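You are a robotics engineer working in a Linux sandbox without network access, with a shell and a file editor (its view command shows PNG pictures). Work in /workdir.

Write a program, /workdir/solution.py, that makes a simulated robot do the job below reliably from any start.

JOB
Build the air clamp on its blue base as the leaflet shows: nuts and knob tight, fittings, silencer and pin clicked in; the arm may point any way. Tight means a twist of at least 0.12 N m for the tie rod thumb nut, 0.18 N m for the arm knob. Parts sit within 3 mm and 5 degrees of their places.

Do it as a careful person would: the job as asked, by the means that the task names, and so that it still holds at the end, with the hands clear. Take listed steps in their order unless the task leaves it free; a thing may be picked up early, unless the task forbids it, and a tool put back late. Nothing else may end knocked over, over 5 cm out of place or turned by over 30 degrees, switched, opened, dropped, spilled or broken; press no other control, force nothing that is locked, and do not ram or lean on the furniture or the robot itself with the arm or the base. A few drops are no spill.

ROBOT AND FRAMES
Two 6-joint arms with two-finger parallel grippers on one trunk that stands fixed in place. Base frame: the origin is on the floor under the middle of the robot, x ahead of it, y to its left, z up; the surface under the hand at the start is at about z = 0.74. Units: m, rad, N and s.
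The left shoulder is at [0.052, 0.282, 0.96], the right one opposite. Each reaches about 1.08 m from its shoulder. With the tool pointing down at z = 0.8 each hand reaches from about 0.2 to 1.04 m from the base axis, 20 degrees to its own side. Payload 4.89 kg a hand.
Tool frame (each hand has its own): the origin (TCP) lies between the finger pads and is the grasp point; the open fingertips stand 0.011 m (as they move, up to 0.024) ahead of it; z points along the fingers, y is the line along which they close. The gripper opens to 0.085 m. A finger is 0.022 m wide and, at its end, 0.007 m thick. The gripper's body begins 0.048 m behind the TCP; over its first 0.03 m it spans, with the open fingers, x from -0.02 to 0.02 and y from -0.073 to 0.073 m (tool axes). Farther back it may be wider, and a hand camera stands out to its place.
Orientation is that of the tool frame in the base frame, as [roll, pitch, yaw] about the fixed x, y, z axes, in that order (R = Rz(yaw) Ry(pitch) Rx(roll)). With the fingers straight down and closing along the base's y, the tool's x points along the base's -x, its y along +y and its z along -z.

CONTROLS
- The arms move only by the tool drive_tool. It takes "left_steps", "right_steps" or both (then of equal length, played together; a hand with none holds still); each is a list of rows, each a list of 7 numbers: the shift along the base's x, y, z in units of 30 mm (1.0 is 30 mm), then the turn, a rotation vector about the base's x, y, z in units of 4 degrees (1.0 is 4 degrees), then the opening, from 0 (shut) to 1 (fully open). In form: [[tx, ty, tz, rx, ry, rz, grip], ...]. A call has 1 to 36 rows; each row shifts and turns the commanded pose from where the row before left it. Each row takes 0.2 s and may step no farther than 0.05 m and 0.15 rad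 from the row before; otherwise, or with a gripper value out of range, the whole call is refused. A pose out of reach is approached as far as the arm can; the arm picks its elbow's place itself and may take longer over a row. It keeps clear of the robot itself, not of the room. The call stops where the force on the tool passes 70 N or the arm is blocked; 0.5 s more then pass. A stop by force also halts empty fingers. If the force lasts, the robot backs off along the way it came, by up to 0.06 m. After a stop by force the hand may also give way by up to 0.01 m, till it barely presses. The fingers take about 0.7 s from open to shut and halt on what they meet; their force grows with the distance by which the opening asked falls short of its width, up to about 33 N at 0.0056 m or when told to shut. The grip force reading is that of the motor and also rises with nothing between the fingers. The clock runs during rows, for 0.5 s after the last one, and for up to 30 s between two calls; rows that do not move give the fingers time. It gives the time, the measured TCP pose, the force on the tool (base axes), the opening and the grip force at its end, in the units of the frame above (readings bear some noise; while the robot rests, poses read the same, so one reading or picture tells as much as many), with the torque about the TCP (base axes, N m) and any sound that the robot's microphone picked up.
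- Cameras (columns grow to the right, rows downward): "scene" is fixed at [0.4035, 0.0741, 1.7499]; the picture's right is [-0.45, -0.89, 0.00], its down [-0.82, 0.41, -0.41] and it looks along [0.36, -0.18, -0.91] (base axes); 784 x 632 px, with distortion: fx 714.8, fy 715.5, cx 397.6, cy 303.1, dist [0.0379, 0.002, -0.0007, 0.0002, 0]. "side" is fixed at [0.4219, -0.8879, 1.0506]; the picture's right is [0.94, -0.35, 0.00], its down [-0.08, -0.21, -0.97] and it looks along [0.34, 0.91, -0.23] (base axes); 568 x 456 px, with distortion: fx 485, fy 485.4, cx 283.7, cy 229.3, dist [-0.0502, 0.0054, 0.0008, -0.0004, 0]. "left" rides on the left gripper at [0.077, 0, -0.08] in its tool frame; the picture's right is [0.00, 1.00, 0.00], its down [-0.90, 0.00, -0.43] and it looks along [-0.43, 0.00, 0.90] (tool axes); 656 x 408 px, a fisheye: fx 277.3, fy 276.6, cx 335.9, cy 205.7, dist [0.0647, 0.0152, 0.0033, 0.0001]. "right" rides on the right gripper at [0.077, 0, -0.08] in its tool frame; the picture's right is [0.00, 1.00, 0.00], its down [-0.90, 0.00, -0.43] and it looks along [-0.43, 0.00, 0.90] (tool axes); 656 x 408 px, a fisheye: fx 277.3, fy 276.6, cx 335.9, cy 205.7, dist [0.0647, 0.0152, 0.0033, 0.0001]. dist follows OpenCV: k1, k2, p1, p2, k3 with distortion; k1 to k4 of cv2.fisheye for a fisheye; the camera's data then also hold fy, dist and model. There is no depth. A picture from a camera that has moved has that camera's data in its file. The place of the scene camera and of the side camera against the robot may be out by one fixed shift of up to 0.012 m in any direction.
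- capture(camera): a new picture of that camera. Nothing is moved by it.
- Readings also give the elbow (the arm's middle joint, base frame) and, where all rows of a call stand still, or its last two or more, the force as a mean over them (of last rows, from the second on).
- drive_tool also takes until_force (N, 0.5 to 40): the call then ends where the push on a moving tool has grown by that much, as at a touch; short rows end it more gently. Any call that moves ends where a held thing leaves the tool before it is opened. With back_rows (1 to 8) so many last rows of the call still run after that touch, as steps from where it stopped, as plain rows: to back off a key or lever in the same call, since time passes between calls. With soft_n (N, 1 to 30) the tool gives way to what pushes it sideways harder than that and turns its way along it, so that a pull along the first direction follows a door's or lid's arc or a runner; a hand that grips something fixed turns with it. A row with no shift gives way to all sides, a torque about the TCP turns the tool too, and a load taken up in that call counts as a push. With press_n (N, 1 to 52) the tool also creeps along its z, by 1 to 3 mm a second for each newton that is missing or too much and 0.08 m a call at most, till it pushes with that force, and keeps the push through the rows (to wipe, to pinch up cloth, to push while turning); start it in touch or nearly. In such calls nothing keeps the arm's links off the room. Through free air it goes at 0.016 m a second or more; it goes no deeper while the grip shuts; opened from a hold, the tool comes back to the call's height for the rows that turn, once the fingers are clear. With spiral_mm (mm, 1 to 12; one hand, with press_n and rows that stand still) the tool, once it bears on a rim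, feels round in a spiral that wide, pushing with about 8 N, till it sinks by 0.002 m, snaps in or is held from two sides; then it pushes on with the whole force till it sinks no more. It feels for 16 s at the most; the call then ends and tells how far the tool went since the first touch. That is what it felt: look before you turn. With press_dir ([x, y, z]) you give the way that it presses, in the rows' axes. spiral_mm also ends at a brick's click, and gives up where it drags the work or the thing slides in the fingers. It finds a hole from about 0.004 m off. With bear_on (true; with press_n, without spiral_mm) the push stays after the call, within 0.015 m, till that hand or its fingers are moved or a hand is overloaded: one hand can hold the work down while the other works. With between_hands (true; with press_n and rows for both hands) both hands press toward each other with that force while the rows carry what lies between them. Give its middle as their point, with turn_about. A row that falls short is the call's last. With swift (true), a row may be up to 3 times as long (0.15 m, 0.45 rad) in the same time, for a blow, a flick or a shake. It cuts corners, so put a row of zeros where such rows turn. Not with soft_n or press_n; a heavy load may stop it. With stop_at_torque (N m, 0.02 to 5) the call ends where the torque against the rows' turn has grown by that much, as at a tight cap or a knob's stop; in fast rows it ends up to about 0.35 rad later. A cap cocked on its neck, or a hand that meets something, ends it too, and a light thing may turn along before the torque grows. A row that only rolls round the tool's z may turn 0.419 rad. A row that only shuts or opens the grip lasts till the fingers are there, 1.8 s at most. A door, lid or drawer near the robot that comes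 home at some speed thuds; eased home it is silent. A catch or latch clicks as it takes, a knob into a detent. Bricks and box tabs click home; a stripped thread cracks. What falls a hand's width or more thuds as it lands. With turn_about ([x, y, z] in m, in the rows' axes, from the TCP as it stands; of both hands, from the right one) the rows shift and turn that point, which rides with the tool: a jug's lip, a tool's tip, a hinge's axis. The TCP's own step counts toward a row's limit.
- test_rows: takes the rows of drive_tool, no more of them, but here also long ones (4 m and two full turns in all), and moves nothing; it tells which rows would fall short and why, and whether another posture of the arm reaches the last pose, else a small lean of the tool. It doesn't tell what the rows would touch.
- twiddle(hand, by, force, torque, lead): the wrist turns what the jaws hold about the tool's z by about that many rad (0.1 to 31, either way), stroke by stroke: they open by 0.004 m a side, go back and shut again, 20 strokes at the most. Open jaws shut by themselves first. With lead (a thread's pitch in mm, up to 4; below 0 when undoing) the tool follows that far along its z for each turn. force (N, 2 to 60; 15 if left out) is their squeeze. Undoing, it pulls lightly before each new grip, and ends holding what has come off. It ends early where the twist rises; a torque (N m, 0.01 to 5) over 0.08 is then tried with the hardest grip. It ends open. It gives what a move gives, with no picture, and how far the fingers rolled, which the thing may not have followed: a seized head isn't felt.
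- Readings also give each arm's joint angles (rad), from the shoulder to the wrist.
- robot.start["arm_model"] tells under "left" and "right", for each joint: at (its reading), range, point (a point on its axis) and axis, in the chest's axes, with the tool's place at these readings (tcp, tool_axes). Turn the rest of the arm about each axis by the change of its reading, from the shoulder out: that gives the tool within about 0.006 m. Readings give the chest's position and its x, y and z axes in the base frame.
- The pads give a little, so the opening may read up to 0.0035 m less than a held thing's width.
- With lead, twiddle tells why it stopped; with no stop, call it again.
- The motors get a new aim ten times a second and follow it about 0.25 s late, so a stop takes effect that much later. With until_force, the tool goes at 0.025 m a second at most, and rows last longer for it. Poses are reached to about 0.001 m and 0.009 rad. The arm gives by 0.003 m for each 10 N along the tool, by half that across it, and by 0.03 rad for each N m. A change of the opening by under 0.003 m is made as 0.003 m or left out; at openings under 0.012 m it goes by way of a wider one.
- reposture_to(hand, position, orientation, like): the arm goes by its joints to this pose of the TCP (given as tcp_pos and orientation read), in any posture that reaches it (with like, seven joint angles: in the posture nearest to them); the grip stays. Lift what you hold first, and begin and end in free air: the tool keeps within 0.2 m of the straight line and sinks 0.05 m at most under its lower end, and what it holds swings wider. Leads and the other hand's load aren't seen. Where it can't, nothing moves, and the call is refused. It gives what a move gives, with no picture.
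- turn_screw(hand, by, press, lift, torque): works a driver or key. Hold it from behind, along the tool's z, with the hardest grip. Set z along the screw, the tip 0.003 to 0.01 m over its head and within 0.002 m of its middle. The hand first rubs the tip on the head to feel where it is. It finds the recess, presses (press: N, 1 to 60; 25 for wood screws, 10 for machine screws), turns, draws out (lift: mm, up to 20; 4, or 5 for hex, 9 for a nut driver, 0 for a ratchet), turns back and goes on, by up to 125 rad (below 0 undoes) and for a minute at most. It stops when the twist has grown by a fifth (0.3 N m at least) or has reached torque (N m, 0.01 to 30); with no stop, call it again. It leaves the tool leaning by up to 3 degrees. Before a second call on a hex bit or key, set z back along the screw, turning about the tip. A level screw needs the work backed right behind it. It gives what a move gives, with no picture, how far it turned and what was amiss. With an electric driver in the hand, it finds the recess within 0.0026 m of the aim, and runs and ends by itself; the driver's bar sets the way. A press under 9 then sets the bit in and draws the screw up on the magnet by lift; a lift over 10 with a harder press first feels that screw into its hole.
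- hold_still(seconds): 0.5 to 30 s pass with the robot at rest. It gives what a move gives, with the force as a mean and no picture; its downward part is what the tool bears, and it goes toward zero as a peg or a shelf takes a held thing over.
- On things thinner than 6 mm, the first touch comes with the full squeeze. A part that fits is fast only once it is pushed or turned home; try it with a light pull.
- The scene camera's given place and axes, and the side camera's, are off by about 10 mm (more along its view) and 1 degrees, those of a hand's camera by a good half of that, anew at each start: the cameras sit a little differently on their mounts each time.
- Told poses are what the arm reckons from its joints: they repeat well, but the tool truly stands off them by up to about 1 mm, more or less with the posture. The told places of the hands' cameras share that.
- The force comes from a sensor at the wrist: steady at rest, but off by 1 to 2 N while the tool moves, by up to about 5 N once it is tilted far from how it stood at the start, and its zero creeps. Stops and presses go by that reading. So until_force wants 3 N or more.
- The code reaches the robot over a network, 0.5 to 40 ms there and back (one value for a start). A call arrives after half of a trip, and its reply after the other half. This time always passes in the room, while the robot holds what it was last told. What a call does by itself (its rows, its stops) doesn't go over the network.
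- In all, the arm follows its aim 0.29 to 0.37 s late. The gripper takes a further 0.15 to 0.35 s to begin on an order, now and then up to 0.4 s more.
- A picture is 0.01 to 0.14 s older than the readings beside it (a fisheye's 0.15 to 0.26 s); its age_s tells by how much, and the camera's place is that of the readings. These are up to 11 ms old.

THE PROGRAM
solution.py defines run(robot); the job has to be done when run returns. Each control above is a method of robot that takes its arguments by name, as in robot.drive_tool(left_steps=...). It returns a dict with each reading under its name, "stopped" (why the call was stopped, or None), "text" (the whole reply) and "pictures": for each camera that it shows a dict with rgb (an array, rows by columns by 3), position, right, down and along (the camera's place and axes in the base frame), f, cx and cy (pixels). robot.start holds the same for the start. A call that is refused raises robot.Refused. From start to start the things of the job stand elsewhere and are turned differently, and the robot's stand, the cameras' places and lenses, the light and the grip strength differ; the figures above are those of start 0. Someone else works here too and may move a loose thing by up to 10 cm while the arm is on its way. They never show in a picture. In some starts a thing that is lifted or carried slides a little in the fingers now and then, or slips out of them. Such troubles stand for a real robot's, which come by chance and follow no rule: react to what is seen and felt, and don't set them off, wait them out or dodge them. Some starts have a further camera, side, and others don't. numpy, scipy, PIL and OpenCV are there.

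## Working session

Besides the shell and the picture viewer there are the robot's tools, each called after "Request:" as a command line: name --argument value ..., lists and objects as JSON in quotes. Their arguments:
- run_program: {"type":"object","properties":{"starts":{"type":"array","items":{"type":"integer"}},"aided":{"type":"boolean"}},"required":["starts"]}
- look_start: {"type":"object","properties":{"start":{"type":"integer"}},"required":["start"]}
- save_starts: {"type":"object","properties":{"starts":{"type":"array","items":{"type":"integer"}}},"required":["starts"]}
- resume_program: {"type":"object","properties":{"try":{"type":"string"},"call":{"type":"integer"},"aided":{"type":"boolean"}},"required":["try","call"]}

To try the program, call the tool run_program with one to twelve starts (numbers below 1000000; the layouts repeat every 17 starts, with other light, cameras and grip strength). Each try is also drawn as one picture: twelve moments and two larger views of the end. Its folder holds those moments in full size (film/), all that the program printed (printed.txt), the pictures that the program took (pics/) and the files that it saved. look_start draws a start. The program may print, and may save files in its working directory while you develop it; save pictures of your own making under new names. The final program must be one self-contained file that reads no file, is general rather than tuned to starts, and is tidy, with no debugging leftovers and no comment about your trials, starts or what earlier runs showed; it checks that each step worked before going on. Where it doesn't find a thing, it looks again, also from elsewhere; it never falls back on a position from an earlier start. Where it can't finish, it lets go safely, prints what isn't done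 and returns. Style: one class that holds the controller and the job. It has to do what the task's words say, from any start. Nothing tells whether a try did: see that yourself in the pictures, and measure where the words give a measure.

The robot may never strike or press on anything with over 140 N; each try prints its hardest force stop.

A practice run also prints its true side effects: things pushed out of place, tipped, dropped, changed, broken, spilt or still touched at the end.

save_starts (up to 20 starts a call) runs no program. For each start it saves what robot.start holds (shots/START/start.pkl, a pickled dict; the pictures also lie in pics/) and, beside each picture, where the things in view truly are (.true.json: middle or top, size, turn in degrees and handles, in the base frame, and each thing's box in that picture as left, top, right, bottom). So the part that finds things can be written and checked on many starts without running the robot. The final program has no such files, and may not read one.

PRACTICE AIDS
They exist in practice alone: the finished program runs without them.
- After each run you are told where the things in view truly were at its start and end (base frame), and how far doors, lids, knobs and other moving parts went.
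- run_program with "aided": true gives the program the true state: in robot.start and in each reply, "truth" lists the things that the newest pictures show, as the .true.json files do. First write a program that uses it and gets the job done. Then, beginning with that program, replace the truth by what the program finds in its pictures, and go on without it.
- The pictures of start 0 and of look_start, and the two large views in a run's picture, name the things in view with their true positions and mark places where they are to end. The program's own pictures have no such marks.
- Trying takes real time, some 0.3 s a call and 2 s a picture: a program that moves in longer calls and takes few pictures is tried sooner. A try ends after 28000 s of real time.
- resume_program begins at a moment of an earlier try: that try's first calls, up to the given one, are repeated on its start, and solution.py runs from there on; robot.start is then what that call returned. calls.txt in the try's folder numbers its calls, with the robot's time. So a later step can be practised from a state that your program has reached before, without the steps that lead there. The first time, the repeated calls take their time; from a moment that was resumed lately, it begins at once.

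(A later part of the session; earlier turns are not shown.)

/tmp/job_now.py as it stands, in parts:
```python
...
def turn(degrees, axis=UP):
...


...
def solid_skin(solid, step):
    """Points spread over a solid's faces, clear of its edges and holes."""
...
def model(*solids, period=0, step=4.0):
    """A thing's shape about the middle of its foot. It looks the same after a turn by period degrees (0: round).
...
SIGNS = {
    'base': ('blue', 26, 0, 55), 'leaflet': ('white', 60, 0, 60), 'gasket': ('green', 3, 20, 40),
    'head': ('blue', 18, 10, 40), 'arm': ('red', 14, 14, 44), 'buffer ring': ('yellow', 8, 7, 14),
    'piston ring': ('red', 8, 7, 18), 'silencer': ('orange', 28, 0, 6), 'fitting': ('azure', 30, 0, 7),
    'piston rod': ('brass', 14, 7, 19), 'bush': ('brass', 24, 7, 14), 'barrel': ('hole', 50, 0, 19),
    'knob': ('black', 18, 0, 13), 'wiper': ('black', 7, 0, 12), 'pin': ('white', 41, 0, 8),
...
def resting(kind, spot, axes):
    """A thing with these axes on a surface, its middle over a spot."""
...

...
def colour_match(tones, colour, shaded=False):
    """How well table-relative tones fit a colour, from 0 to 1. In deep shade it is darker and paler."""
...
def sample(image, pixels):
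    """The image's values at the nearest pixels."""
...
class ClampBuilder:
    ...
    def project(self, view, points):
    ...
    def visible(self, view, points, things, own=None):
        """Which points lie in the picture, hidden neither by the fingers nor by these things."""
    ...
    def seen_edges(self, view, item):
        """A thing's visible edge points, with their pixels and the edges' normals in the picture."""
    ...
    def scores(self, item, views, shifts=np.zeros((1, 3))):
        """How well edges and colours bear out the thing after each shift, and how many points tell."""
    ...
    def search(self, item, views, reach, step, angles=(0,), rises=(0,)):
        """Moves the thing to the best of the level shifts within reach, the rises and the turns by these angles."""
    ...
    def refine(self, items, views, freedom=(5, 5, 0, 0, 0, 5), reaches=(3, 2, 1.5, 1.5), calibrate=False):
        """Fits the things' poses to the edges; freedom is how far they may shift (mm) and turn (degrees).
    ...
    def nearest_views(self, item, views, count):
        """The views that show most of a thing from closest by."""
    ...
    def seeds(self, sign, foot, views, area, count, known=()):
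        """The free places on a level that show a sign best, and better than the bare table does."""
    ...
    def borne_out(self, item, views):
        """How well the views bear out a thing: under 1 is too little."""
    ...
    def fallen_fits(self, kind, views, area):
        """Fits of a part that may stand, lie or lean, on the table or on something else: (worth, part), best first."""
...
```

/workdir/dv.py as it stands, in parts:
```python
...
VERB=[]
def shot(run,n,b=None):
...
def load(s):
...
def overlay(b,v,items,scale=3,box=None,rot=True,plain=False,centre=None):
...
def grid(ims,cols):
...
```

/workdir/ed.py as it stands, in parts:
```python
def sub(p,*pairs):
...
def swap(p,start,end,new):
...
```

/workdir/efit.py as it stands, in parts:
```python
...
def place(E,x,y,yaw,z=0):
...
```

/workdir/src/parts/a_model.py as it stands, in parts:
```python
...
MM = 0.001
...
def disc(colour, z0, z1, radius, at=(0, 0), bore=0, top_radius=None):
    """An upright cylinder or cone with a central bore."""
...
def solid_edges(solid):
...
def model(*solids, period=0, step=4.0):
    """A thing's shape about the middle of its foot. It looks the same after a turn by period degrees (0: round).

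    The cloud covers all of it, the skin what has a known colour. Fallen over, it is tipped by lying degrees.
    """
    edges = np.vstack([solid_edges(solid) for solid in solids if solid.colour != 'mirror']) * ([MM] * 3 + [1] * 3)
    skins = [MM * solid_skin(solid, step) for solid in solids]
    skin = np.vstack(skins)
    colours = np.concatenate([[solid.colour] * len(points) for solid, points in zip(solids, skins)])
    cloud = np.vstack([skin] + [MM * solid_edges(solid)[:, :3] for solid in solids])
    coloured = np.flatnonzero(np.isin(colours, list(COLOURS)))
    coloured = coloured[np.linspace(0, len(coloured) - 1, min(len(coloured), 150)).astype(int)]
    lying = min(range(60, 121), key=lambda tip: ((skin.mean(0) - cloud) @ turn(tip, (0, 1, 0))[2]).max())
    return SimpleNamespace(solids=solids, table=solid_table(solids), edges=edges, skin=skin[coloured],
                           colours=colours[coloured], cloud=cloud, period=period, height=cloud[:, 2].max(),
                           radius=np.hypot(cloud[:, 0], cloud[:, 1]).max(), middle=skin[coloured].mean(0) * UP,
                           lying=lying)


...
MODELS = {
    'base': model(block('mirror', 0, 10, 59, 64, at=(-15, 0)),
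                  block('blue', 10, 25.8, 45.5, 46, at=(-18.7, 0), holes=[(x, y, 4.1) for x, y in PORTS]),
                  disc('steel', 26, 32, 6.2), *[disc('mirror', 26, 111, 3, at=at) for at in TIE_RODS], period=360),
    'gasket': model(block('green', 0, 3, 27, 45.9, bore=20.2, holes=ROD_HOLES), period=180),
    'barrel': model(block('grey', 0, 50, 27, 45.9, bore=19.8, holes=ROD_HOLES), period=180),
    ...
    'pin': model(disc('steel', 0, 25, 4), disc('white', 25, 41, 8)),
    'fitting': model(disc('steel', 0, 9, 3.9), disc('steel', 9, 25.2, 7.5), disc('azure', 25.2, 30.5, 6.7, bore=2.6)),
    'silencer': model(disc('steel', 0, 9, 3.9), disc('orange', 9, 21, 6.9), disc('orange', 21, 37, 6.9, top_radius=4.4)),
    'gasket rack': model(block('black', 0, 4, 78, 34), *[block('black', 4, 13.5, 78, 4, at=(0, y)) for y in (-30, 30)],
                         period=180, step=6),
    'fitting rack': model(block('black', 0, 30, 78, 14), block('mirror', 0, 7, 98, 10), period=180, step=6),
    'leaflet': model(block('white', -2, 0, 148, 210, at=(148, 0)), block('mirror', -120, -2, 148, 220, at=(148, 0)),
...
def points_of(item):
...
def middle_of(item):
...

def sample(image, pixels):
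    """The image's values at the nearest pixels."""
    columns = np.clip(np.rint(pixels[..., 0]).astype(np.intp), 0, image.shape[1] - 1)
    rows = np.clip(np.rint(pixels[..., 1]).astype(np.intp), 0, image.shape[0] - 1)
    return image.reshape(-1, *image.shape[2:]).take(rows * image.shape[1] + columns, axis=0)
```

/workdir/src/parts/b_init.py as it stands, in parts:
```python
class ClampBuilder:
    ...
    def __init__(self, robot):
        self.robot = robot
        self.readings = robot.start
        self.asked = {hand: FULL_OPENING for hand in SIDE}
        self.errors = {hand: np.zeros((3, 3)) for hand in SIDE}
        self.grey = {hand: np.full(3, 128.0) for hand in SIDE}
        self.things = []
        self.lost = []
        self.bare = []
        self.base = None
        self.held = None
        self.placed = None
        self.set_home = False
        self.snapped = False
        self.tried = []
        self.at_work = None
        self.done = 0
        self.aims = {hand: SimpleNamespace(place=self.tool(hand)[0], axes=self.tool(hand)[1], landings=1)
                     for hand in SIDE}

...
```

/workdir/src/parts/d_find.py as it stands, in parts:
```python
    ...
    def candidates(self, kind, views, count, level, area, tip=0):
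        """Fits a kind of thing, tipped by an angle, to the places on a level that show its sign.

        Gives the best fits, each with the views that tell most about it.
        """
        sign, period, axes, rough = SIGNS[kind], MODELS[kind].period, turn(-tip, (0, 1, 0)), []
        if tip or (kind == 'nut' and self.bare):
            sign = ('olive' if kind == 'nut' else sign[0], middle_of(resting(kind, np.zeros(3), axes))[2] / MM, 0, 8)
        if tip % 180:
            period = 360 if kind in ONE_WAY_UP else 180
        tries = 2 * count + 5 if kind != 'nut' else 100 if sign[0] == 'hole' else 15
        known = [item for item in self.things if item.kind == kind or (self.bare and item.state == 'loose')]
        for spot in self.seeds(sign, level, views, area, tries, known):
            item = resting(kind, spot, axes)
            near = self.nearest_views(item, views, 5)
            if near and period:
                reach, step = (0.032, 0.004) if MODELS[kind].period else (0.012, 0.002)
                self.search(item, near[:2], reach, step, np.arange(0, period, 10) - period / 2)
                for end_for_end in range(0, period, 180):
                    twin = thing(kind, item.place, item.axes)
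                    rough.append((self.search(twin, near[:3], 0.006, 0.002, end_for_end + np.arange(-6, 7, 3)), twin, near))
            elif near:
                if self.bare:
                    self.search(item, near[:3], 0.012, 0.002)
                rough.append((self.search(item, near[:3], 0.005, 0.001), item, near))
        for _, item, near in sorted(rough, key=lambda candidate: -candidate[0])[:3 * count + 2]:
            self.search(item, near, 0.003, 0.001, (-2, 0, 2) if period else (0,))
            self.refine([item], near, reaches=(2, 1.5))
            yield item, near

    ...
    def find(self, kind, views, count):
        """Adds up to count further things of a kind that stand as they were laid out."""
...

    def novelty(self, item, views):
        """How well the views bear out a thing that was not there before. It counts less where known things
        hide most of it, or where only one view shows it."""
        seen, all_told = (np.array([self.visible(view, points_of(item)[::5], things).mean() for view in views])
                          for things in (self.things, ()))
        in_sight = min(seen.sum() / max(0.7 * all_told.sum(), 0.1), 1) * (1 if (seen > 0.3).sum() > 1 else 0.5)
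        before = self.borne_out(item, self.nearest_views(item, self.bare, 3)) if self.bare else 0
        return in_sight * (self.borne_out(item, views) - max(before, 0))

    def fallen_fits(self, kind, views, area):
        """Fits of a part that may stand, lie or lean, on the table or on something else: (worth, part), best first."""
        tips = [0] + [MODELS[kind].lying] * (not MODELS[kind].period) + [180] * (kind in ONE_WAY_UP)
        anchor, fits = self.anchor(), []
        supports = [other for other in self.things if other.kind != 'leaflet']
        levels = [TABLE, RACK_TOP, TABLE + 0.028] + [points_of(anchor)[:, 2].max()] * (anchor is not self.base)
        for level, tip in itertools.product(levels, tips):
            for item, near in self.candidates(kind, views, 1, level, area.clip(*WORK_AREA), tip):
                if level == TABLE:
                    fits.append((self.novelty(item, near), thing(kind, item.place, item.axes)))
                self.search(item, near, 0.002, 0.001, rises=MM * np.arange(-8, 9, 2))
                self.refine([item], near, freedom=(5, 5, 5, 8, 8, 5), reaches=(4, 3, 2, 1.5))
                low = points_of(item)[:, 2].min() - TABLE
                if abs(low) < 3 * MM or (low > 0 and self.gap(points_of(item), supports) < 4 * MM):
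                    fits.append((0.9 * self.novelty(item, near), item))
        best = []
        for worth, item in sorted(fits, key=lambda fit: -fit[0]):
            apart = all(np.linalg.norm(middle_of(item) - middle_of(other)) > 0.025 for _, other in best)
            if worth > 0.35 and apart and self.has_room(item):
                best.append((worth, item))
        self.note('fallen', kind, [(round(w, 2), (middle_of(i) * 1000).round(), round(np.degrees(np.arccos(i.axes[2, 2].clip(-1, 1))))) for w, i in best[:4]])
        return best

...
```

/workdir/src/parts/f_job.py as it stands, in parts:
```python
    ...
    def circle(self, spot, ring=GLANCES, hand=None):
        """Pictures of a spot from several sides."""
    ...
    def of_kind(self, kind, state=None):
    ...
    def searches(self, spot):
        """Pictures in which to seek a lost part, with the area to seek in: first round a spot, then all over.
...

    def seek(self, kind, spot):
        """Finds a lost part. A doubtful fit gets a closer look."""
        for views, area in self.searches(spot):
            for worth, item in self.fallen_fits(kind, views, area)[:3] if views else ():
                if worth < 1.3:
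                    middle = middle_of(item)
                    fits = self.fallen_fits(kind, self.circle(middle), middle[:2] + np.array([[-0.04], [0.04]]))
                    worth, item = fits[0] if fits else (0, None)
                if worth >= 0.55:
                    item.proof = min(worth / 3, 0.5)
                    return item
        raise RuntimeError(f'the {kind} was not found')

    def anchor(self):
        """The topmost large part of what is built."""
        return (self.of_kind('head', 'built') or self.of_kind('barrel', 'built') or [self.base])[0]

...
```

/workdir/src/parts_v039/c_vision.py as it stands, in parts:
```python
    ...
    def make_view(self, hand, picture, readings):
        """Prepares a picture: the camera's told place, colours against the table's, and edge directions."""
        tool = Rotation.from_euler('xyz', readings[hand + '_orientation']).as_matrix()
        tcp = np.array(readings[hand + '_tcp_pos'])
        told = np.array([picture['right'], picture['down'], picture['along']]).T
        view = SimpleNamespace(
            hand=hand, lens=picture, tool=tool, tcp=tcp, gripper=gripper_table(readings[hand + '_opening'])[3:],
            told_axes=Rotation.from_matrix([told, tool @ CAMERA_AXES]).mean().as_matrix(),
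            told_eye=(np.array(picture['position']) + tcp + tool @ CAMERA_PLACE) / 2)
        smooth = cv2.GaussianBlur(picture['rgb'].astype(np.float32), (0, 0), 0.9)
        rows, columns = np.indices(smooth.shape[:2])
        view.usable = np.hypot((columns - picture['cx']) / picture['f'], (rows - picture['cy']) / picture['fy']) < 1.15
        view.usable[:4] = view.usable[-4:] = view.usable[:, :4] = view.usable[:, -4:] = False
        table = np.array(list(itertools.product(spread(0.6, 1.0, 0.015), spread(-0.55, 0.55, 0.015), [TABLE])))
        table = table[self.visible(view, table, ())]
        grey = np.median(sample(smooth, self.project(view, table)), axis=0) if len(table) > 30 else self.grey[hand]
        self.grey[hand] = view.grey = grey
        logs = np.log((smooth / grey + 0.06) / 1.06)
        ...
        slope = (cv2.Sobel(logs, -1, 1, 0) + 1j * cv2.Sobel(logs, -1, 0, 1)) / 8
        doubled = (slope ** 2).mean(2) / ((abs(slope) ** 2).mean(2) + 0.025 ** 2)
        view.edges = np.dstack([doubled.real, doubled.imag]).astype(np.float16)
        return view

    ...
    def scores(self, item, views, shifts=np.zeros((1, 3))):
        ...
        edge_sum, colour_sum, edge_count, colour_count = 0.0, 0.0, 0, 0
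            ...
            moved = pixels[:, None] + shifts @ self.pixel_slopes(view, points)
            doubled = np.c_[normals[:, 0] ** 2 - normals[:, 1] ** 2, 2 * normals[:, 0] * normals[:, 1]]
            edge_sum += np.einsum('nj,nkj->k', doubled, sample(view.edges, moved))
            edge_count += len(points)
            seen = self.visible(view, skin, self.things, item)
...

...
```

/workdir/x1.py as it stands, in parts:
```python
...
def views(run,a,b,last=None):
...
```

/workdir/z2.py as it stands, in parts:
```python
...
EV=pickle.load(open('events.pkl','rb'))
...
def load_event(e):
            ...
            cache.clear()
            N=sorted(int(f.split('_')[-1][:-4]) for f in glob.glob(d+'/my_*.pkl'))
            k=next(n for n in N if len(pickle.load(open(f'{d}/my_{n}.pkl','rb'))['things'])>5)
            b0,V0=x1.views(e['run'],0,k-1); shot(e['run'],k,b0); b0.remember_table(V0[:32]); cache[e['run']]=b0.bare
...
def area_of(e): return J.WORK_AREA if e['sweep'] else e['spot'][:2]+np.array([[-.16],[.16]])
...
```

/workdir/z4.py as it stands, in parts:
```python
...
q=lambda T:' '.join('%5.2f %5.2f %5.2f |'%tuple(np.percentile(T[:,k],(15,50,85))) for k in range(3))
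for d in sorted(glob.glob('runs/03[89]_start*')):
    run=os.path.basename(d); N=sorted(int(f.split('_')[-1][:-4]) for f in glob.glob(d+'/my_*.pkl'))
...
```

View /workdir/v/a.png

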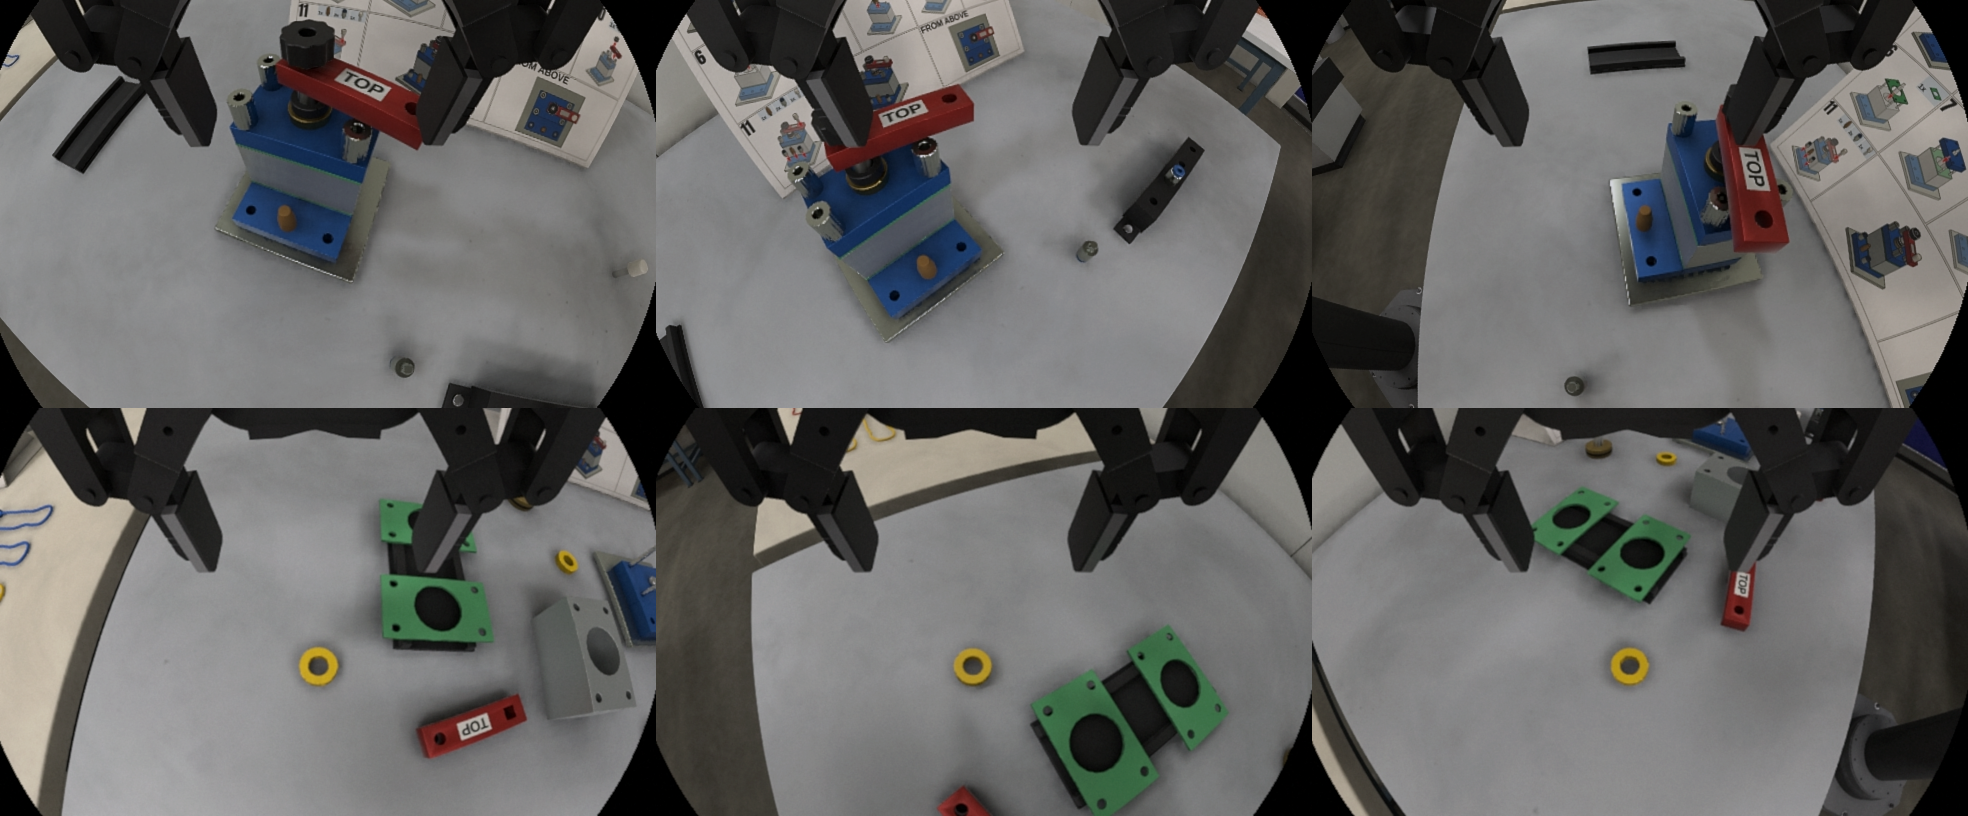

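```bash
cd /workdir; cat > z7.py <<'E'
from z2 import *
VERB.append(1)
e=EV[10]; b,V=load_event(e); print(e['spot'],[(t.kind,t.state,(t.place*1000).round()) for t in b.things if np.linalg.norm(t.place[:2]-[.767,.336])<.12], b.errors)
for bare in (b.bare,[]):
    b.bare=bare; print(b.seeds(J.SIGNS['buffer ring'],J.TABLE,V,area_of(e),5)); b.fallen_fits('buffer ring',V,area_of(e))
ims=[]
e=EV[160]; b,V=load_event(e)
known=[t for t in b.things if t.state=='loose']
S=b.seeds(('olive',15,0,8),J.TABLE,V,area_of(e),5,known); print(S)
it=J.resting('fitting',S[0],J.turn(180,(0,1,0))); b.search(it,V,.012,.001); b.refine([it],V); print(it.place,b.scores(it,V),b.borne_out(it,V))
ims+=[overlay(b,v,[it],5,(200,200),plain=p) for v in V for p in (1,0)]
def steel(b,it,V):
    c=J.MM*np.vstack([J.solid_skin(s,2) for s in it.model.solids if s.colour=='steel'])@it.axes.T+it.place
    T=np.vstack([J.sample(v.tones,b.project(v,c[b.visible(v,c,b.things,it)])) for v in V]).astype(float)
    print(it.kind,' '.join('%5.2f %5.2f %5.2f |'%tuple(np.percentile(T[:,k],(15,50,85))) for k in range(3)),J.colour_match(T,'olive').mean())
steel(b,it,V)
for i in (74,80,153,72,75,159):
    e=EV[i]; b,V=load_event(e); w,it=b.fallen_fits(e['kind'],V,area_of(e))[0]; near=b.nearest_views(it,V,3); steel(b,it,near); print(b.scores(it,near))
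    ims+=[overlay(b,v,[it],4,(200,200),plain=p) for v in (near*3)[:3] for p in (1,0)]
cv2.imwrite('v/a.png',grid(ims,6))
E
python z7.py 2>&1 | cut -c1-250
```

```text
[0.767 0.336 0.74 ] [('gasket', 'loose', array([815., 245., 754.]))] {'left': array([[-0.001,  0.008, -0.001],
       [ 0.005, -0.002,  0.002],
       [ 0.   , -0.   ,  0.001]]), 'right': array([[-0.006, -0.001,  0.008],
       [ 0.   ,  0.   ,  0.004],
       [-0.   ,  0.   ,  0.   ]])}
[]
fallen buffer ring []
[array([0.767, 0.336, 0.74 ])]
fallen buffer ring [(3.1, array([767., 337., 744.]), 0)]
[array([ 0.739, -0.083,  0.74 ]), array([0.917, 0.009, 0.74 ]), array([0.919, 0.099, 0.74 ]), array([0.941, 0.105, 0.74 ]), array([0.913, 0.143, 0.74 ])]
[ 0.739 -0.082  0.77 ] (array([0.723]), array([0.077]), 203) 0.2625318680013958
fitting -0.02 -0.00  0.01 | -0.11 -0.05 -0.02 | -0.70 -0.51 -0.30 | 0.5693317553387114
fallen fitting [(1.07, array([ 762., -242.,  747.]), 90), (0.54, array([ 796., -112.,  768.]), 73)]
fitting -0.02 -0.01  0.00 | -0.10 -0.05 -0.01 | -0.52 -0.33 -0.16 | 0.5865835956034947
(array([0.424]), array([0.563]), 241)
fallen fitting [(0.94, array([736.,  18., 747.]), 90), (np.float64(0.57), array([888., -69., 850.]), 92)]
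fitting -0.02 -0.01  0.00 | -0.11 -0.06 -0.00 | -0.48 -0.36 -0.24 | 0.6094823839392906
(array([0.415]), array([0.479]), 254)
fallen fitting [(0.85, array([ 781., -279.,  747.]), 90)]
fitting -0.01 -0.01  0.00 | -0.11 -0.06 -0.02 | -0.55 -0.37 -0.21 | 0.6436770856817093
(array([0.361]), array([0.493]), 246)
fallen silencer [(0.58, array([ 773., -232.,  747.]), 90)]
silencer  0.06  0.12  0.17 | -0.51 -0.29 -0.14 | -0.69 -0.40 -0.26 | 0.03748708622759018
(array([0.246]), array([0.636]), 243)
fallen pin [(1.28, array([ 838., -259.,  748.]), 86)]
pin  0.00  0.01  0.02 | -0.05 -0.03 -0.00 | -0.22 -0.08  0.19 | 0.35299256326074513
(array([0.554]), array([0.464]), 194)
fallen silencer [(1.46, array([ 897., -253.,  747.]), 90)]
silencer  0.04  0.10  0.19 | -0.37 -0.15 -0.09 | -0.62 -0.39 -0.25 | 0.09470276684649144
(array([0.536]), array([0.629]), 160)
```

View /workdir/v/a.png

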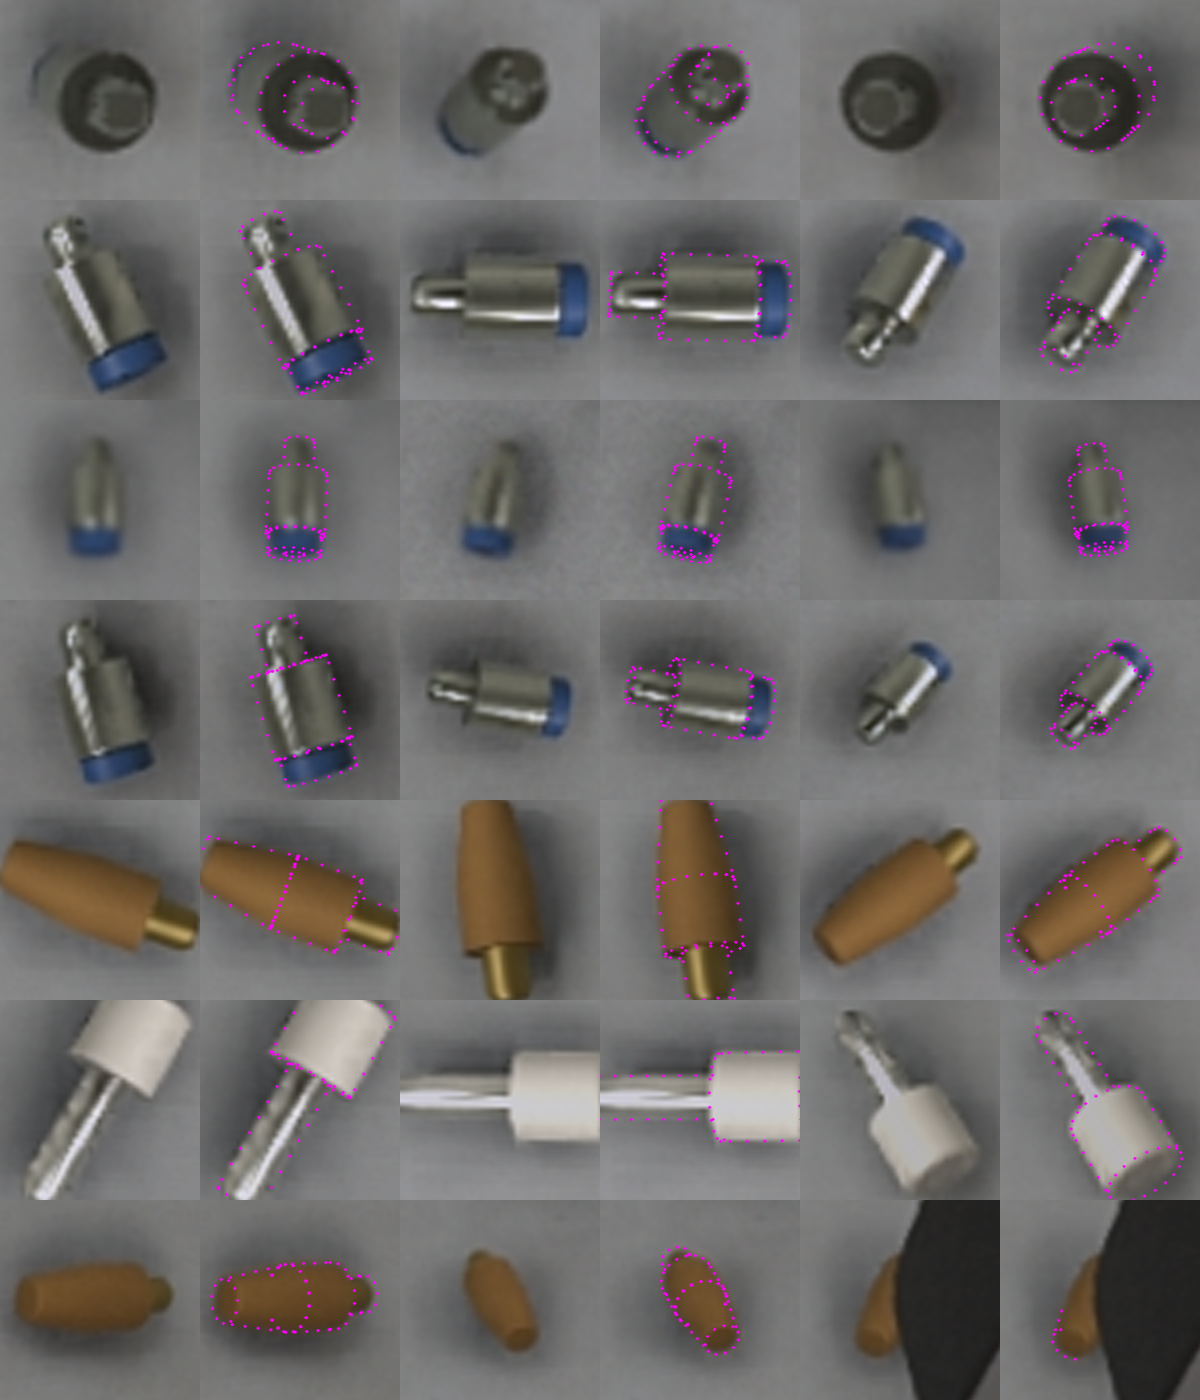

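```bash
cd /workdir; cat > z8.py <<'E'
"""survey regression: worths of nuts and fittings"""
from z2 import *
import os
for d in sorted(glob.glob('runs/03[89]_start*'))[int(sys.argv[1])::2]:
    run=os.path.basename(d); N=sorted(int(f.split('_')[-1][:-4]) for f in glob.glob(d+'/my_*.pkl'))
    k=next(n for n in N if len(pickle.load(open(f'{d}/my_{n}.pkl','rb'))['things'])>5)
    b,V=x1.views(run,0,k-1); shot(run,k,b); out=[]; b.note=lambda *w: out.append(w[2][:6]); old=b.things
    for kind,n in (('fitting',2),('nut',4)):
        was=b.of_kind(kind); b.things=[t for t in old if t.kind!=kind and not(kind=='fitting' and t.kind in('fitting rack','nut'))]; b.find(kind,V[:32],n)
        out.append([round(min(np.linalg.norm(t.place-w.place) for w in was)*1000,1) for t in b.of_kind(kind)]); b.things=old
    print(run[2:],str(out).replace('np.float64',''),flush=True)
E
python - <<'E'
from ed import *
sub('a_model.py',"disc('steel', 9, 25.2, 7.5)","disc('olive', 9, 25.2, 7.5)")
sub('d_find.py',"sign = ('olive' if kind == 'nut' else sign[0], middle_of(resting(kind, np.zeros(3), axes))[2] / MM, 0, 8)",
"colour = 'olive' if kind in ('nut', 'fitting') else sign[0]\n            sign = (colour, middle_of(resting(kind, np.zeros(3), axes))[2] / MM, 0, 8)")
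sub('f_job.py',"""        raise RuntimeError(f'the {kind} was not found')""","""        self.bare = []
        raise RuntimeError(f'the {kind} was not found')""")
E
python - <<'E'
import pickle,glob
d='runs/037_start11'; N=sorted(int(f.split('_')[-1][:-4]) for f in glob.glob(d+'/my_*.pkl'))
for n in N[30:38]:
    T=pickle.load(open(f'{d}/my_{n}.pkl','rb'))['things']; print(n,len(T),[(t[1]*1000).round() for t in T if t[0]=='buffer ring'])
E
(python z8.py 0 > /tmp/b0a.txt 2>&1 &  python z8.py 1 > /tmp/b0b.txt 2>&1; wait); cat /tmp/b0a.txt /tmp/b0b.txt; python z2.py fitting | sed 's/np.float64//g'
```

```text
66 1 []
68 1 []
70 23 [array([890.,  65., 740.])]
72 23 [array([890.,  65., 740.])]
74 23 [array([890.,  65., 740.])]
76 23 [array([890.,  65., 740.])]
78 23 [array([890.,  65., 740.])]
80 23 [array([890.,  65., 740.])]
8_start11 [[1.3, 1.27, 0.21, 0.13, 0.09, 0.08], [(0.1), (0.1)], [2.31, 2.31, 2.12, 1.96, 1.04, 0.68], [(0.0), (0.1), (0.0), (0.1)]]
8_start22 [[1.25, 1.21, 0.57, 0.13, 0.09, 0.09], [(0.2), (0.1)], [2.27, 2.11, 2.06, 1.53, 0.87, 0.84], [(0.2), (0.1), (0.1), (0.1)]]
8_start24 [[1.36, 1.13, 0.54, 0.13, 0.12, 0.06], [(0.0), (0.1)], [2.45, 2.32, 2.24, 1.93, 0.87, 0.53], [(0.1), (0.0), (0.0), (0.2)]]
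8_start26 [[1.4, 1.32, 0.19, 0.17, 0.12, 0.01], [(0.1), (0.0)], [2.32, 1.85, 1.82, 1.67, 1.06, 0.56], [(0.2), (0.1), (0.1), (0.2)]]
8_start28 [[1.32, 1.23, 0.56, 0.12, 0.11, 0.07], [(0.1), (0.0)], [2.29, 2.19, 2.06, 1.98, 1.06, 1.06], [(0.1), (0.1), (0.0), (0.1)]]
8_start30 [[1.39, 1.28, 0.37, 0.16, 0.11, 0.1], [(0.1), (0.1)], [2.1, 2.09, 2.04, 1.61, 0.45, 0.37], [(0.2), (0.2), (0.1), (0.4)]]
9_start32 [[1.39, 1.19, 0.21, 0.15, 0.15, 0.15], [(0.1), (0.1)], [2.4, 2.04, 1.88, 1.69, 1.35, 0.55], [(0.2), (0.1), (0.1), (0.1)]]
9_start34 [[1.15, 1.05, 0.25, 0.16, 0.11, 0.11], [(0.1), (0.1)], [2.41, 2.36, 1.94, 1.89, 1.07, 0.99], [(0.0), (0.1), (0.1), (0.1)]]
9_start36 [[1.22, 1.21, 0.17, 0.13, 0.08, 0.08], [(0.3), (0.0)], [2.44, 2.26, 2.19, 2.12, 0.67, 0.64], [(0.0), (0.1), (0.0), (0.1)]]
9_start38 [[1.19, 1.13, 0.29, 0.09, 0.07, 0.06], [(0.1), (0.2)], [2.31, 2.23, 2.22, 2.0, 1.0, 0.7], [(0.0), (0.1), (0.1), (0.2)]]
9_start40 [[1.33, 1.22, 0.27, 0.19, 0.17, 0.13], [(0.2), (0.1)], [2.16, 2.11, 1.93, 1.93, 0.53, 0.51], [(0.1), (0.1), (0.0), (0.1)]]
8_start21 [[1.26, 1.24, 0.12, 0.11, 0.06, 0.04], [(0.0), (0.1)], [2.27, 2.2, 1.97, 1.66, 1.25, 0.83], [(0.1), (0.2), (0.2), (0.1)]]
8_start23 [[1.17, 1.14, 0.25, 0.25, 0.23, 0.21], [(0.1), (0.2)], [2.18, 2.1, 2.02, 1.79, 0.88, 0.86], [(0.1), (0.1), (0.2), (0.1)]]
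8_start25 [[1.29, 1.24, 0.16, 0.16, 0.16, 0.15], [(0.1), (0.0)], [1.99, 1.95, 1.73, 1.34, 0.63, 0.36], [(0.1), (0.1), (0.2), (0.2)]]
8_start27 [[1.34, 1.24, 0.17, 0.15, 0.15, 0.11], [(0.1), (0.1)], [2.22, 2.07, 1.98, 1.62, 1.02, 0.82], [(0.1), (0.1), (0.1), (0.2)]]
8_start29 [[1.31, 1.27, 0.16, 0.1, 0.08, 0.06], [(0.1), (0.0)], [2.4, 2.32, 2.1, 2.09, 0.96, 0.96], [(0.1), (0.1), (0.2), (0.0)]]
8_start31 [[1.21, 0.99, 0.38, 0.2, 0.09, 0.08], [(0.1), (0.1)], [2.43, 2.02, 1.91, 1.8, 1.02, 0.62], [(0.1), (0.1), (0.1), (0.1)]]
9_start33 [[1.31, 1.26, 0.25, 0.18, 0.12, 0.1], [(0.3), (0.2)], [2.41, 2.34, 2.26, 2.15, 0.77, 0.73], [(0.1), (0.0), (0.0), (0.1)]]
9_start35 [[1.33, 1.3, 0.23, 0.19, 0.18, 0.15], [(0.1), (0.1)], [2.47, 2.36, 2.33, 2.22, 0.58, 0.51], [(0.0), (0.2), (0.1), (0.1)]]
9_start37 [[1.35, 1.21, 0.35, 0.27, 0.11, 0.09], [(0.1), (0.1)], [2.38, 2.38, 2.23, 1.87, 0.93, 0.71], [(0.1), (0.1), (0.1), (0.0)]]
9_start39 [[1.16, 1.1, 0.56, 0.16, 0.12, 0.11], [(0.1), (0.2)], [2.4, 2.21, 2.16, 1.8, 0.46, 0.41], [(0.0), (0.1), (0.0), (0.2)]]
9_start41 [[1.33, 1.31, 0.21, 0.17, 0.15, 0.15], [(0.1), (0.0)], [2.58, 2.38, 2.2, 1.96, 0.92, 0.66], [(0.0), (0.1), (0.1), (0.1)]]
74 9s33 fitting  12s true 0.00 [] OUT false [(1.08, [762, -234, 747], 90)]
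79 9s34 fitting  11s true 0.00 [] OUT false [((0.65), [751, -282, 747], 90)]
80 9s34 fitting S 25s true 0.00 [] OUT false [(0.99, [744, 17, 747], 90), (0.69, [900, -110, 758], 89)]
153 9s40 fitting  13s true 0.00 [] OUT false [(0.86, [782, -271, 747], 90)]
160 9s41 fitting  15s true 0.00 [] OUT false [(1.8, [739, -82, 751], 180)]
161 9s41 fitting  16s true 0.00 [] OUT false [(1.51, [739, -82, 751], 180)]
162 9s41 fitting S 24s true 0.00 [] OUT false [(1.24, [739, -82, 751], 180), (0.41, [843, -18, 775], 79)]
```

```bash
cd /workdir; python - <<'E'
from ed import *
swap('f_job.py',"    def seek(self, kind, spot):","    def anchor(self)",'''    def sightings(self, kind, spot):
        """Fits of a lost part, as (worth, part). A doubtful one gets a closer look first."""
        for views, area in self.searches(spot):
            for worth, item in self.fallen_fits(kind, views, area)[:3]:
                if worth >= 1.3:
                    yield worth, item
                middle = middle_of(item)
                yield from self.fallen_fits(kind, self.circle(middle), middle[:2] + np.array([[-0.04], [0.04]]))[:1]

    def seek(self, kind, spot):
        """Finds a lost part. A poor fit is taken only if no better one turns up."""
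        best = (0.55, None)
        for fit in self.sightings(kind, spot):
            best = max(best, fit, key=lambda either: either[0])
            if best[0] >= 0.8:
                break
        worth, item = best
        if not item:
            self.bare = []
            raise RuntimeError(f'the {kind} was not found')
        item.proof = min(worth / 3, 0.5)
        return item

''')
E
cat > z9.py <<'E'
from z2 import *
ims=[]
for i,k in eval(sys.argv[1]):
    e=EV[i]; b,V=load_event(e); w,it=b.fallen_fits(e['kind'],V,area_of(e))[k]; near=b.nearest_views(it,V,3); print(i,w,it.place,b.scores(it,near))
    ims+=[overlay(b,v,[it],3,(200,200),plain=p) for v in (near*3)[:3] for p in (1,0)]
cv2.imwrite('v/a.png',grid(ims,6))
E
python z9.py "[(79,0),(104,1),(71,1),(86,1)]"
```

```text
79 0.6538470998690217 [ 0.732 -0.285  0.747] (array([0.386]), array([0.28]), 119)
104 1.2187292468813633 [ 0.912 -0.074  0.778] (array([0.656]), array([0.435]), 78)
71 1.520024403806319 [ 0.738 -0.309  0.78 ] (array([0.574]), array([0.96]), 144)
86 0.7523640780425062 [ 0.758 -0.182  0.753] (array([0.36]), array([0.524]), 93)
```

View /workdir/v/a.png

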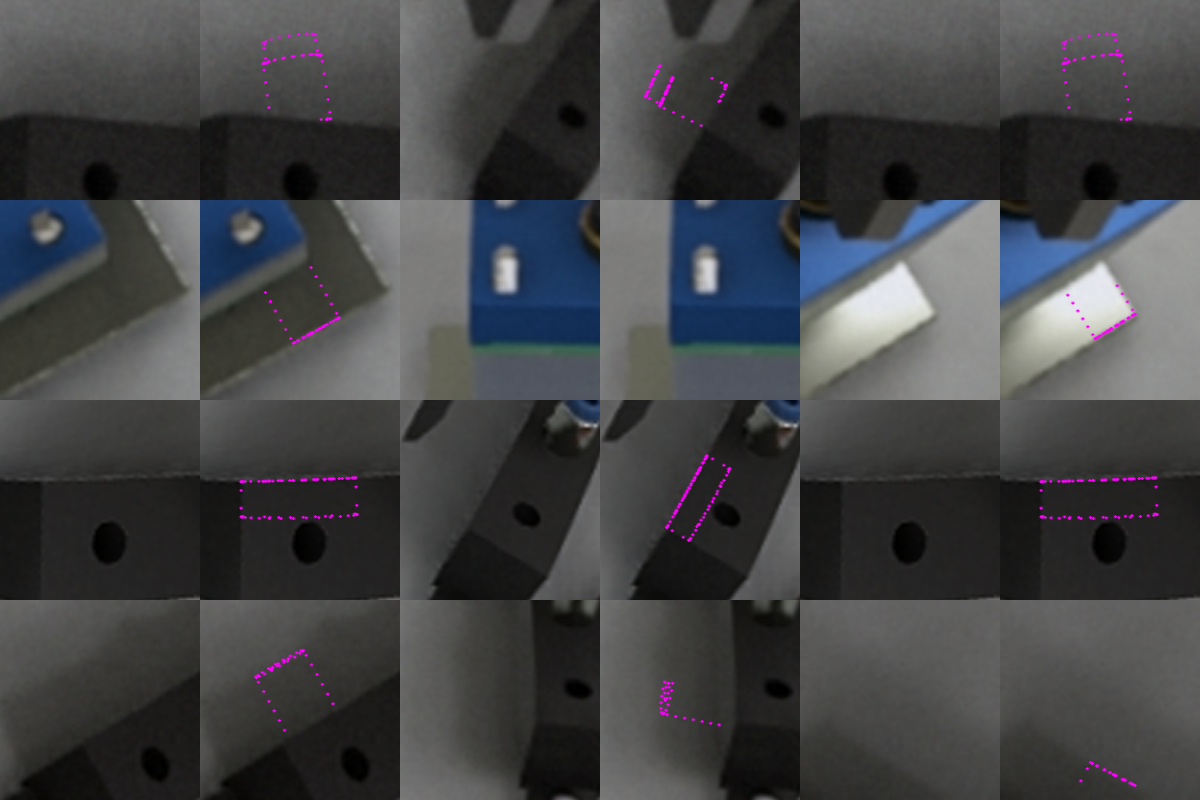

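```bash
cd /workdir; cat > z10.py <<'E'
from z2 import *
def weakest(b,item,views,p):
    D=J.circle(0,0,0,10)[:,3:5]; S=[];N=[]
    for view in views:
        _,px,n=b.seen_edges(view,item); d=np.c_[n[:,0]**2-n[:,1]**2,2*n[:,0]*n[:,1]]; w=(n@D.T)**p
        S.append((((d*J.sample(view.edges,px)).sum(1)@w)/(w.sum(0)+1)).min()); N.append(len(px))
    return np.average(S,weights=np.array(N)+1e-6)
for i in eval(sys.argv[1]):
    e=EV[i]; b,V=load_event(e); fits=b.fallen_fits(e['kind'],V,area_of(e)); T=[np.array(c) for c,_ in e['truth']]
    o=[]
    for k,(w,it) in enumerate(fits[:3]):
        if w<.5: continue
        ok=any(np.linalg.norm((J.middle_of(it)-c)[:2])<.012 for c in T) if T else k==0 and i!=79; near=b.nearest_views(it,V,5); m=b.scores(it,near)[0][0]
        o.append(f"{'T' if ok else 'f'} {w:.2f} e{m:.2f} {weakest(b,it,near,2)/m:.2f} {weakest(b,it,near,4)/m:.2f}")
    print(i,e['kind'],' | '.join(o),flush=True)
E
(python z10.py "[3,6,7,16,18,27,28,71,72,73,74,75,77,78,79,80,82,85,86,88,90]" > /tmp/b0a.txt 2>&1 &  python z10.py "[91,92,104,107,115,116,117,120,124,126,127,129,153,157,159,160]" > /tmp/b0b.txt 2>&1; wait); cat /tmp/b0a.txt /tmp/b0b.txt
```

```text
3 nut T 0.93 e0.39 0.72 0.70
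6 gasket T 0.86 e0.47 0.86 0.83
7 pin f 1.11 e0.52 0.90 0.83
16 wiper T 2.63 e0.84 0.93 0.89 | f 0.93 e0.43 -0.46 -0.68
18 nut T 0.65 e0.50 0.92 0.90
27 nut T 1.87 e0.64 0.87 0.82 | f 0.63 e0.43 0.84 0.78
28 knob T 2.59 e0.80 0.91 0.88 | f 0.99 e0.36 0.61 0.51
71 wiper T 2.76 e0.84 0.92 0.89 | f 1.52 e0.57 0.39 0.44
72 silencer T 0.58 e0.25 -0.12 -0.18
73 silencer T 0.66 e0.28 0.01 -0.11
74 fitting T 1.08 e0.42 0.74 0.64
75 pin T 1.28 e0.55 0.89 0.84
77 nut T 2.14 e0.71 0.89 0.85 | f 0.66 e0.56 0.39 0.37 | f 0.61 e0.33 0.29 0.21
78 nut T 0.67 e0.30 0.78 0.63
79 fitting f 0.65 e0.39 -0.51 -0.62
80 fitting T 0.99 e0.40 0.85 0.72 | f 0.69 e0.35 -0.70 -0.80
82 buffer ring T 1.09 e0.83 0.89 0.88
85 wiper T 1.29 e0.78 0.91 0.85
86 nut T 1.73 e0.63 0.88 0.83 | f 0.75 e0.36 -0.48 -0.59 | f 0.74 e0.33 -0.30 -0.36
88 nut f 0.72 e0.50 -0.46 -0.48 | f 0.62 e0.50 -0.38 -0.42 | f 0.60 e0.50 0.16 0.11
90 nut T 0.79 e0.31 0.71 0.62
91 nut T 1.24 e0.43 0.79 0.69
92 nut T 0.98 e0.37 0.83 0.75
104 nut T 1.63 e0.65 0.86 0.81 | f 1.22 e0.52 -0.16 -0.17 | f 0.99 e0.56 -0.35 -0.35
107 nut T 1.51 e0.61 0.84 0.79 | f 1.10 e0.53 -0.46 -0.46 | f 0.85 e0.45 -0.26 -0.27
115 head T 1.05 e0.92 0.97 0.97
116 nut T 1.02 e0.39 0.76 0.70
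117 nut T 1.32 e0.50 0.88 0.82 | f 0.70 e0.36 0.71 0.55 | f 0.51 e0.26 0.33 0.14
120 pin T 1.20 e0.47 0.51 0.44
124 nut T 1.15 e0.44 0.78 0.67 | f 0.63 e0.31 0.72 0.53 | f 0.62 e0.33 0.81 0.76
126 nut T 2.29 e0.76 0.91 0.87 | f 0.64 e0.50 -0.22 -0.23 | f 0.63 e0.42 -0.75 -0.79
127 nut f 0.63 e0.57 -0.27 -0.32 | f 0.62 e0.29 0.41 0.42
129 nut T 0.89 e0.39 0.82 0.76
153 fitting T 0.86 e0.38 0.80 0.60
157 wiper T 2.77 e0.86 0.95 0.93 | f 0.76 e0.33 -0.51 -0.66 | f 0.60 e0.28 -0.13 -0.26
159 silencer T 1.46 e0.54 0.57 0.50
160 fitting T 1.80 e0.72 0.85 0.81
```

```bash
cd /workdir; python - <<'E'
from ed import *
sub('a_model.py',"""    edges = np.vstack([solid_edges(solid) for solid in solids if solid.colour != 'mirror']) * ([MM] * 3 + [1] * 3)
""","""    edges = np.vstack([solid_edges(solid) for solid in solids if solid.colour != 'mirror']) * ([MM] * 3 + [1] * 3)
    edges = edges[(cdist(edges, edges) < 1e-9).sum(1) == 1]
""","disc('steel', 0, 9, 3.9), disc('orange', 9, 21, 6.9)","disc('steel', 0, 9, 3.9), disc('orange', 9, 21, 6.9)")
sub('a_model.py','''def sample(image, pixels):''','''def doubled(normals):
    """Directions with their angles doubled, so that opposite ones are equal."""
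    return np.c_[normals[:, 0] ** 2 - normals[:, 1] ** 2, 2 * normals[:, 0] * normals[:, 1]]


def sample(image, pixels):''')
sub('c_vision.py',"""            doubled = np.c_[normals[:, 0] ** 2 - normals[:, 1] ** 2, 2 * normals[:, 0] * normals[:, 1]]
            edge_sum += np.einsum('nj,nkj->k', doubled, sample(view.edges, moved))
""","""            edge_sum += np.einsum('nj,nkj->k', doubled(normals), sample(view.edges, moved))
""","""        doubled = (slope ** 2).mean(2) / ((abs(slope) ** 2).mean(2) + 0.025 ** 2)
        view.edges = np.dstack([doubled.real, doubled.imag]).astype(np.float16)
""","""        squared = (slope ** 2).mean(2) / ((abs(slope) ** 2).mean(2) + 0.025 ** 2)
        view.edges = np.dstack([squared.real, squared.imag]).astype(np.float16)
""")
swap('d_find.py',"    def novelty(","    def fallen_fits",'''    def all_round(self, item, views):
        """Near 1 if a thing's edges are borne out in all directions, as they are not by a stray line or a shadow."""
        weakest, total, directions = 0, 0, circle(0, 0, 0, 10)[:, 3:5]
        for view in views:
            _, pixels, normals = self.seen_edges(view, item)
            support, weights = (doubled(normals) * sample(view.edges, pixels)).sum(1), (normals @ directions.T) ** 2
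            weakest += len(pixels) * (support @ weights / (weights.sum(0) + 1)).min()
            total += support.sum()
        return np.clip(weakest / max(0.6 * total, 1), 0, 1)

    def novelty(self, item, views):
        """How well the views bear out a thing that was not there before. It counts less where known things
        hide most of it, or where only one view shows it."""
        seen, all_told = (np.array([self.visible(view, points_of(item)[::5], things).mean() for view in views])
                          for things in (self.things, ()))
        in_sight = min(seen.sum() / max(0.7 * all_told.sum(), 0.1), 1) * (1 if (seen > 0.3).sum() > 1 else 0.5)
        before = self.borne_out(item, self.nearest_views(item, self.bare, 3)) if self.bare else 0
        return in_sight * self.all_round(item, views) * max(self.borne_out(item, views) - max(before, 0), 0)

''')
E
python - <<'E'
from dv import *
import importlib.util
src=''.join(open(f).read() for f in sorted(glob.glob('/workdir/src/parts_v039/*.py'))); ns={}; exec(src,ns)
print({k:(len(ns['MODELS'][k].edges),len(m.edges)) for k,m in J.MODELS.items() if len(ns['MODELS'][k].edges)!=len(m.edges)})
E
(python z2.py all "[3,7,28,71,72,73,77,78,79,88,97,103,104,119,120]" > /tmp/b0a.txt 2>&1 &  (python z2.py all "[124,127,159,160]"; python fake.py "[10,14]" 036 | grep -v '!! reach' | tail -20) > /tmp/b0b.txt 2>&1; wait); cat /tmp/b0a.txt /tmp/b0b.txt | sed 's/np.float64//g' | cut -c1-200
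```

```text
{'bush': (192, 156), 'knob': (150, 130), 'silencer': (82, 48), 'gasket rack': (372, 292)}
3 6s12 nut  7s true 0.93   false 
7 6s15 pin  13s true 0.00 [([858, -46, 748], 91)]  false [((1.11), [847, -51, 747], 91), ((0.37), [841, -51, 773], 0)]
28 8s23 knob  13s true 2.70   false [((0.99), [723, -359, 779], 8), ((0.73), [725, -340, 760], 1)]
71 9s33 wiper  6s true 2.76   false [((0.99), [735, -309, 781], 88)]
72 9s33 silencer  6s true 0.00 [] OUT false [((1.59), [773, -232, 747], 90)]
73 9s33 silencer S 18s true 0.00 [] OUT false [((1.34), [773, -233, 747], 90)]
77 9s34 nut  9s true 2.14   false 
78 9s34 nut  10s true 0.67 [([869, -150, 747], 90)]  false 
79 9s34 fitting  13s true 0.00 [] OUT false []
88 9s35 nut S 16s true 0.00 [([838, -268, 747], 90)]  false 
97 9s35 silencer  3s true 0.00 [] OUT false [((2.2), [723, -290, 782], 0)]
103 9s36 nut  7s true 0.00 [([730, -332, 781], 0)]  false 
104 9s36 nut S 18s true 1.63   false 
119 9s37 silencer  4s true 0.00 [] OUT false [((2.09), [724, -290, 782], 1)]
120 9s37 pin  8s true 0.00 [] OUT false [((1.14), [831, 144, 747], 91)]
124 9s38 nut  11s true 1.15   false [((0.63), [797, -123, 759], 100), ((0.62), [739, -65, 763], 5)]
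127 9s38 nut  9s true 0.00 [([391, -39, 7], 90)] OUT false 
159 9s41 silencer  5s true 0.00 [] OUT false [((2.02), [897, -252, 747], 90)]
160 9s41 fitting  16s true 0.00 [] OUT false [((1.8), [739, -82, 751], 180)]
   13 TROUBLE the nut is upside down
   13 set down nut [ 0.793  0.124  0.777 29.917 18.   ] [ 0.  0. -1.] 0
   13 set down nut [  0.72    0.034   0.753 -90.083 -60.   ] [ 0.001  1.    -0.   ] 9.755514101841774
   13 set down nut [  0.73    0.042   0.766  59.917 -60.   ] [0. 0. 1.] 0
The air clamp is built.
10 calls 470 rows 3783 52 s
   13 TROUBLE the nut is upside down
   13 set down nut [ 0.795  0.075  0.775 30.008  0.   ] [ 0.  0. -1.] 0
   13 set down nut [  0.745   0.059   0.753 -89.992 -60.   ] [-0.  1. -0.] 9.75551410569447
   13 set down nut [  0.755   0.067   0.766  60.008 -60.   ] [0. 0. 1.] 0
The air clamp is built.
14 calls 472 rows 3695 53 s
```

```bash
cd /workdir; python - <<'E'
from ed import *
sub('d_find.py',"self.search(item, near[:2], reach, step,","self.search(item, near[:5 if tip else 2], reach, step,")
E
python z2.py all "[88,78,90]" | sed 's/np.float64//g' | cut -c1-200; python mk.py drops=0.25 seed=1
```

```text
88 9s35 nut S 22s true 1.28   false 
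78 9s34 nut  12s true 0.43 [([869, -150, 747], 90)]  false 
90 9s35 nut  8s true 0.79 [([838, -268, 747], 90)]  false 
1898 lines
```

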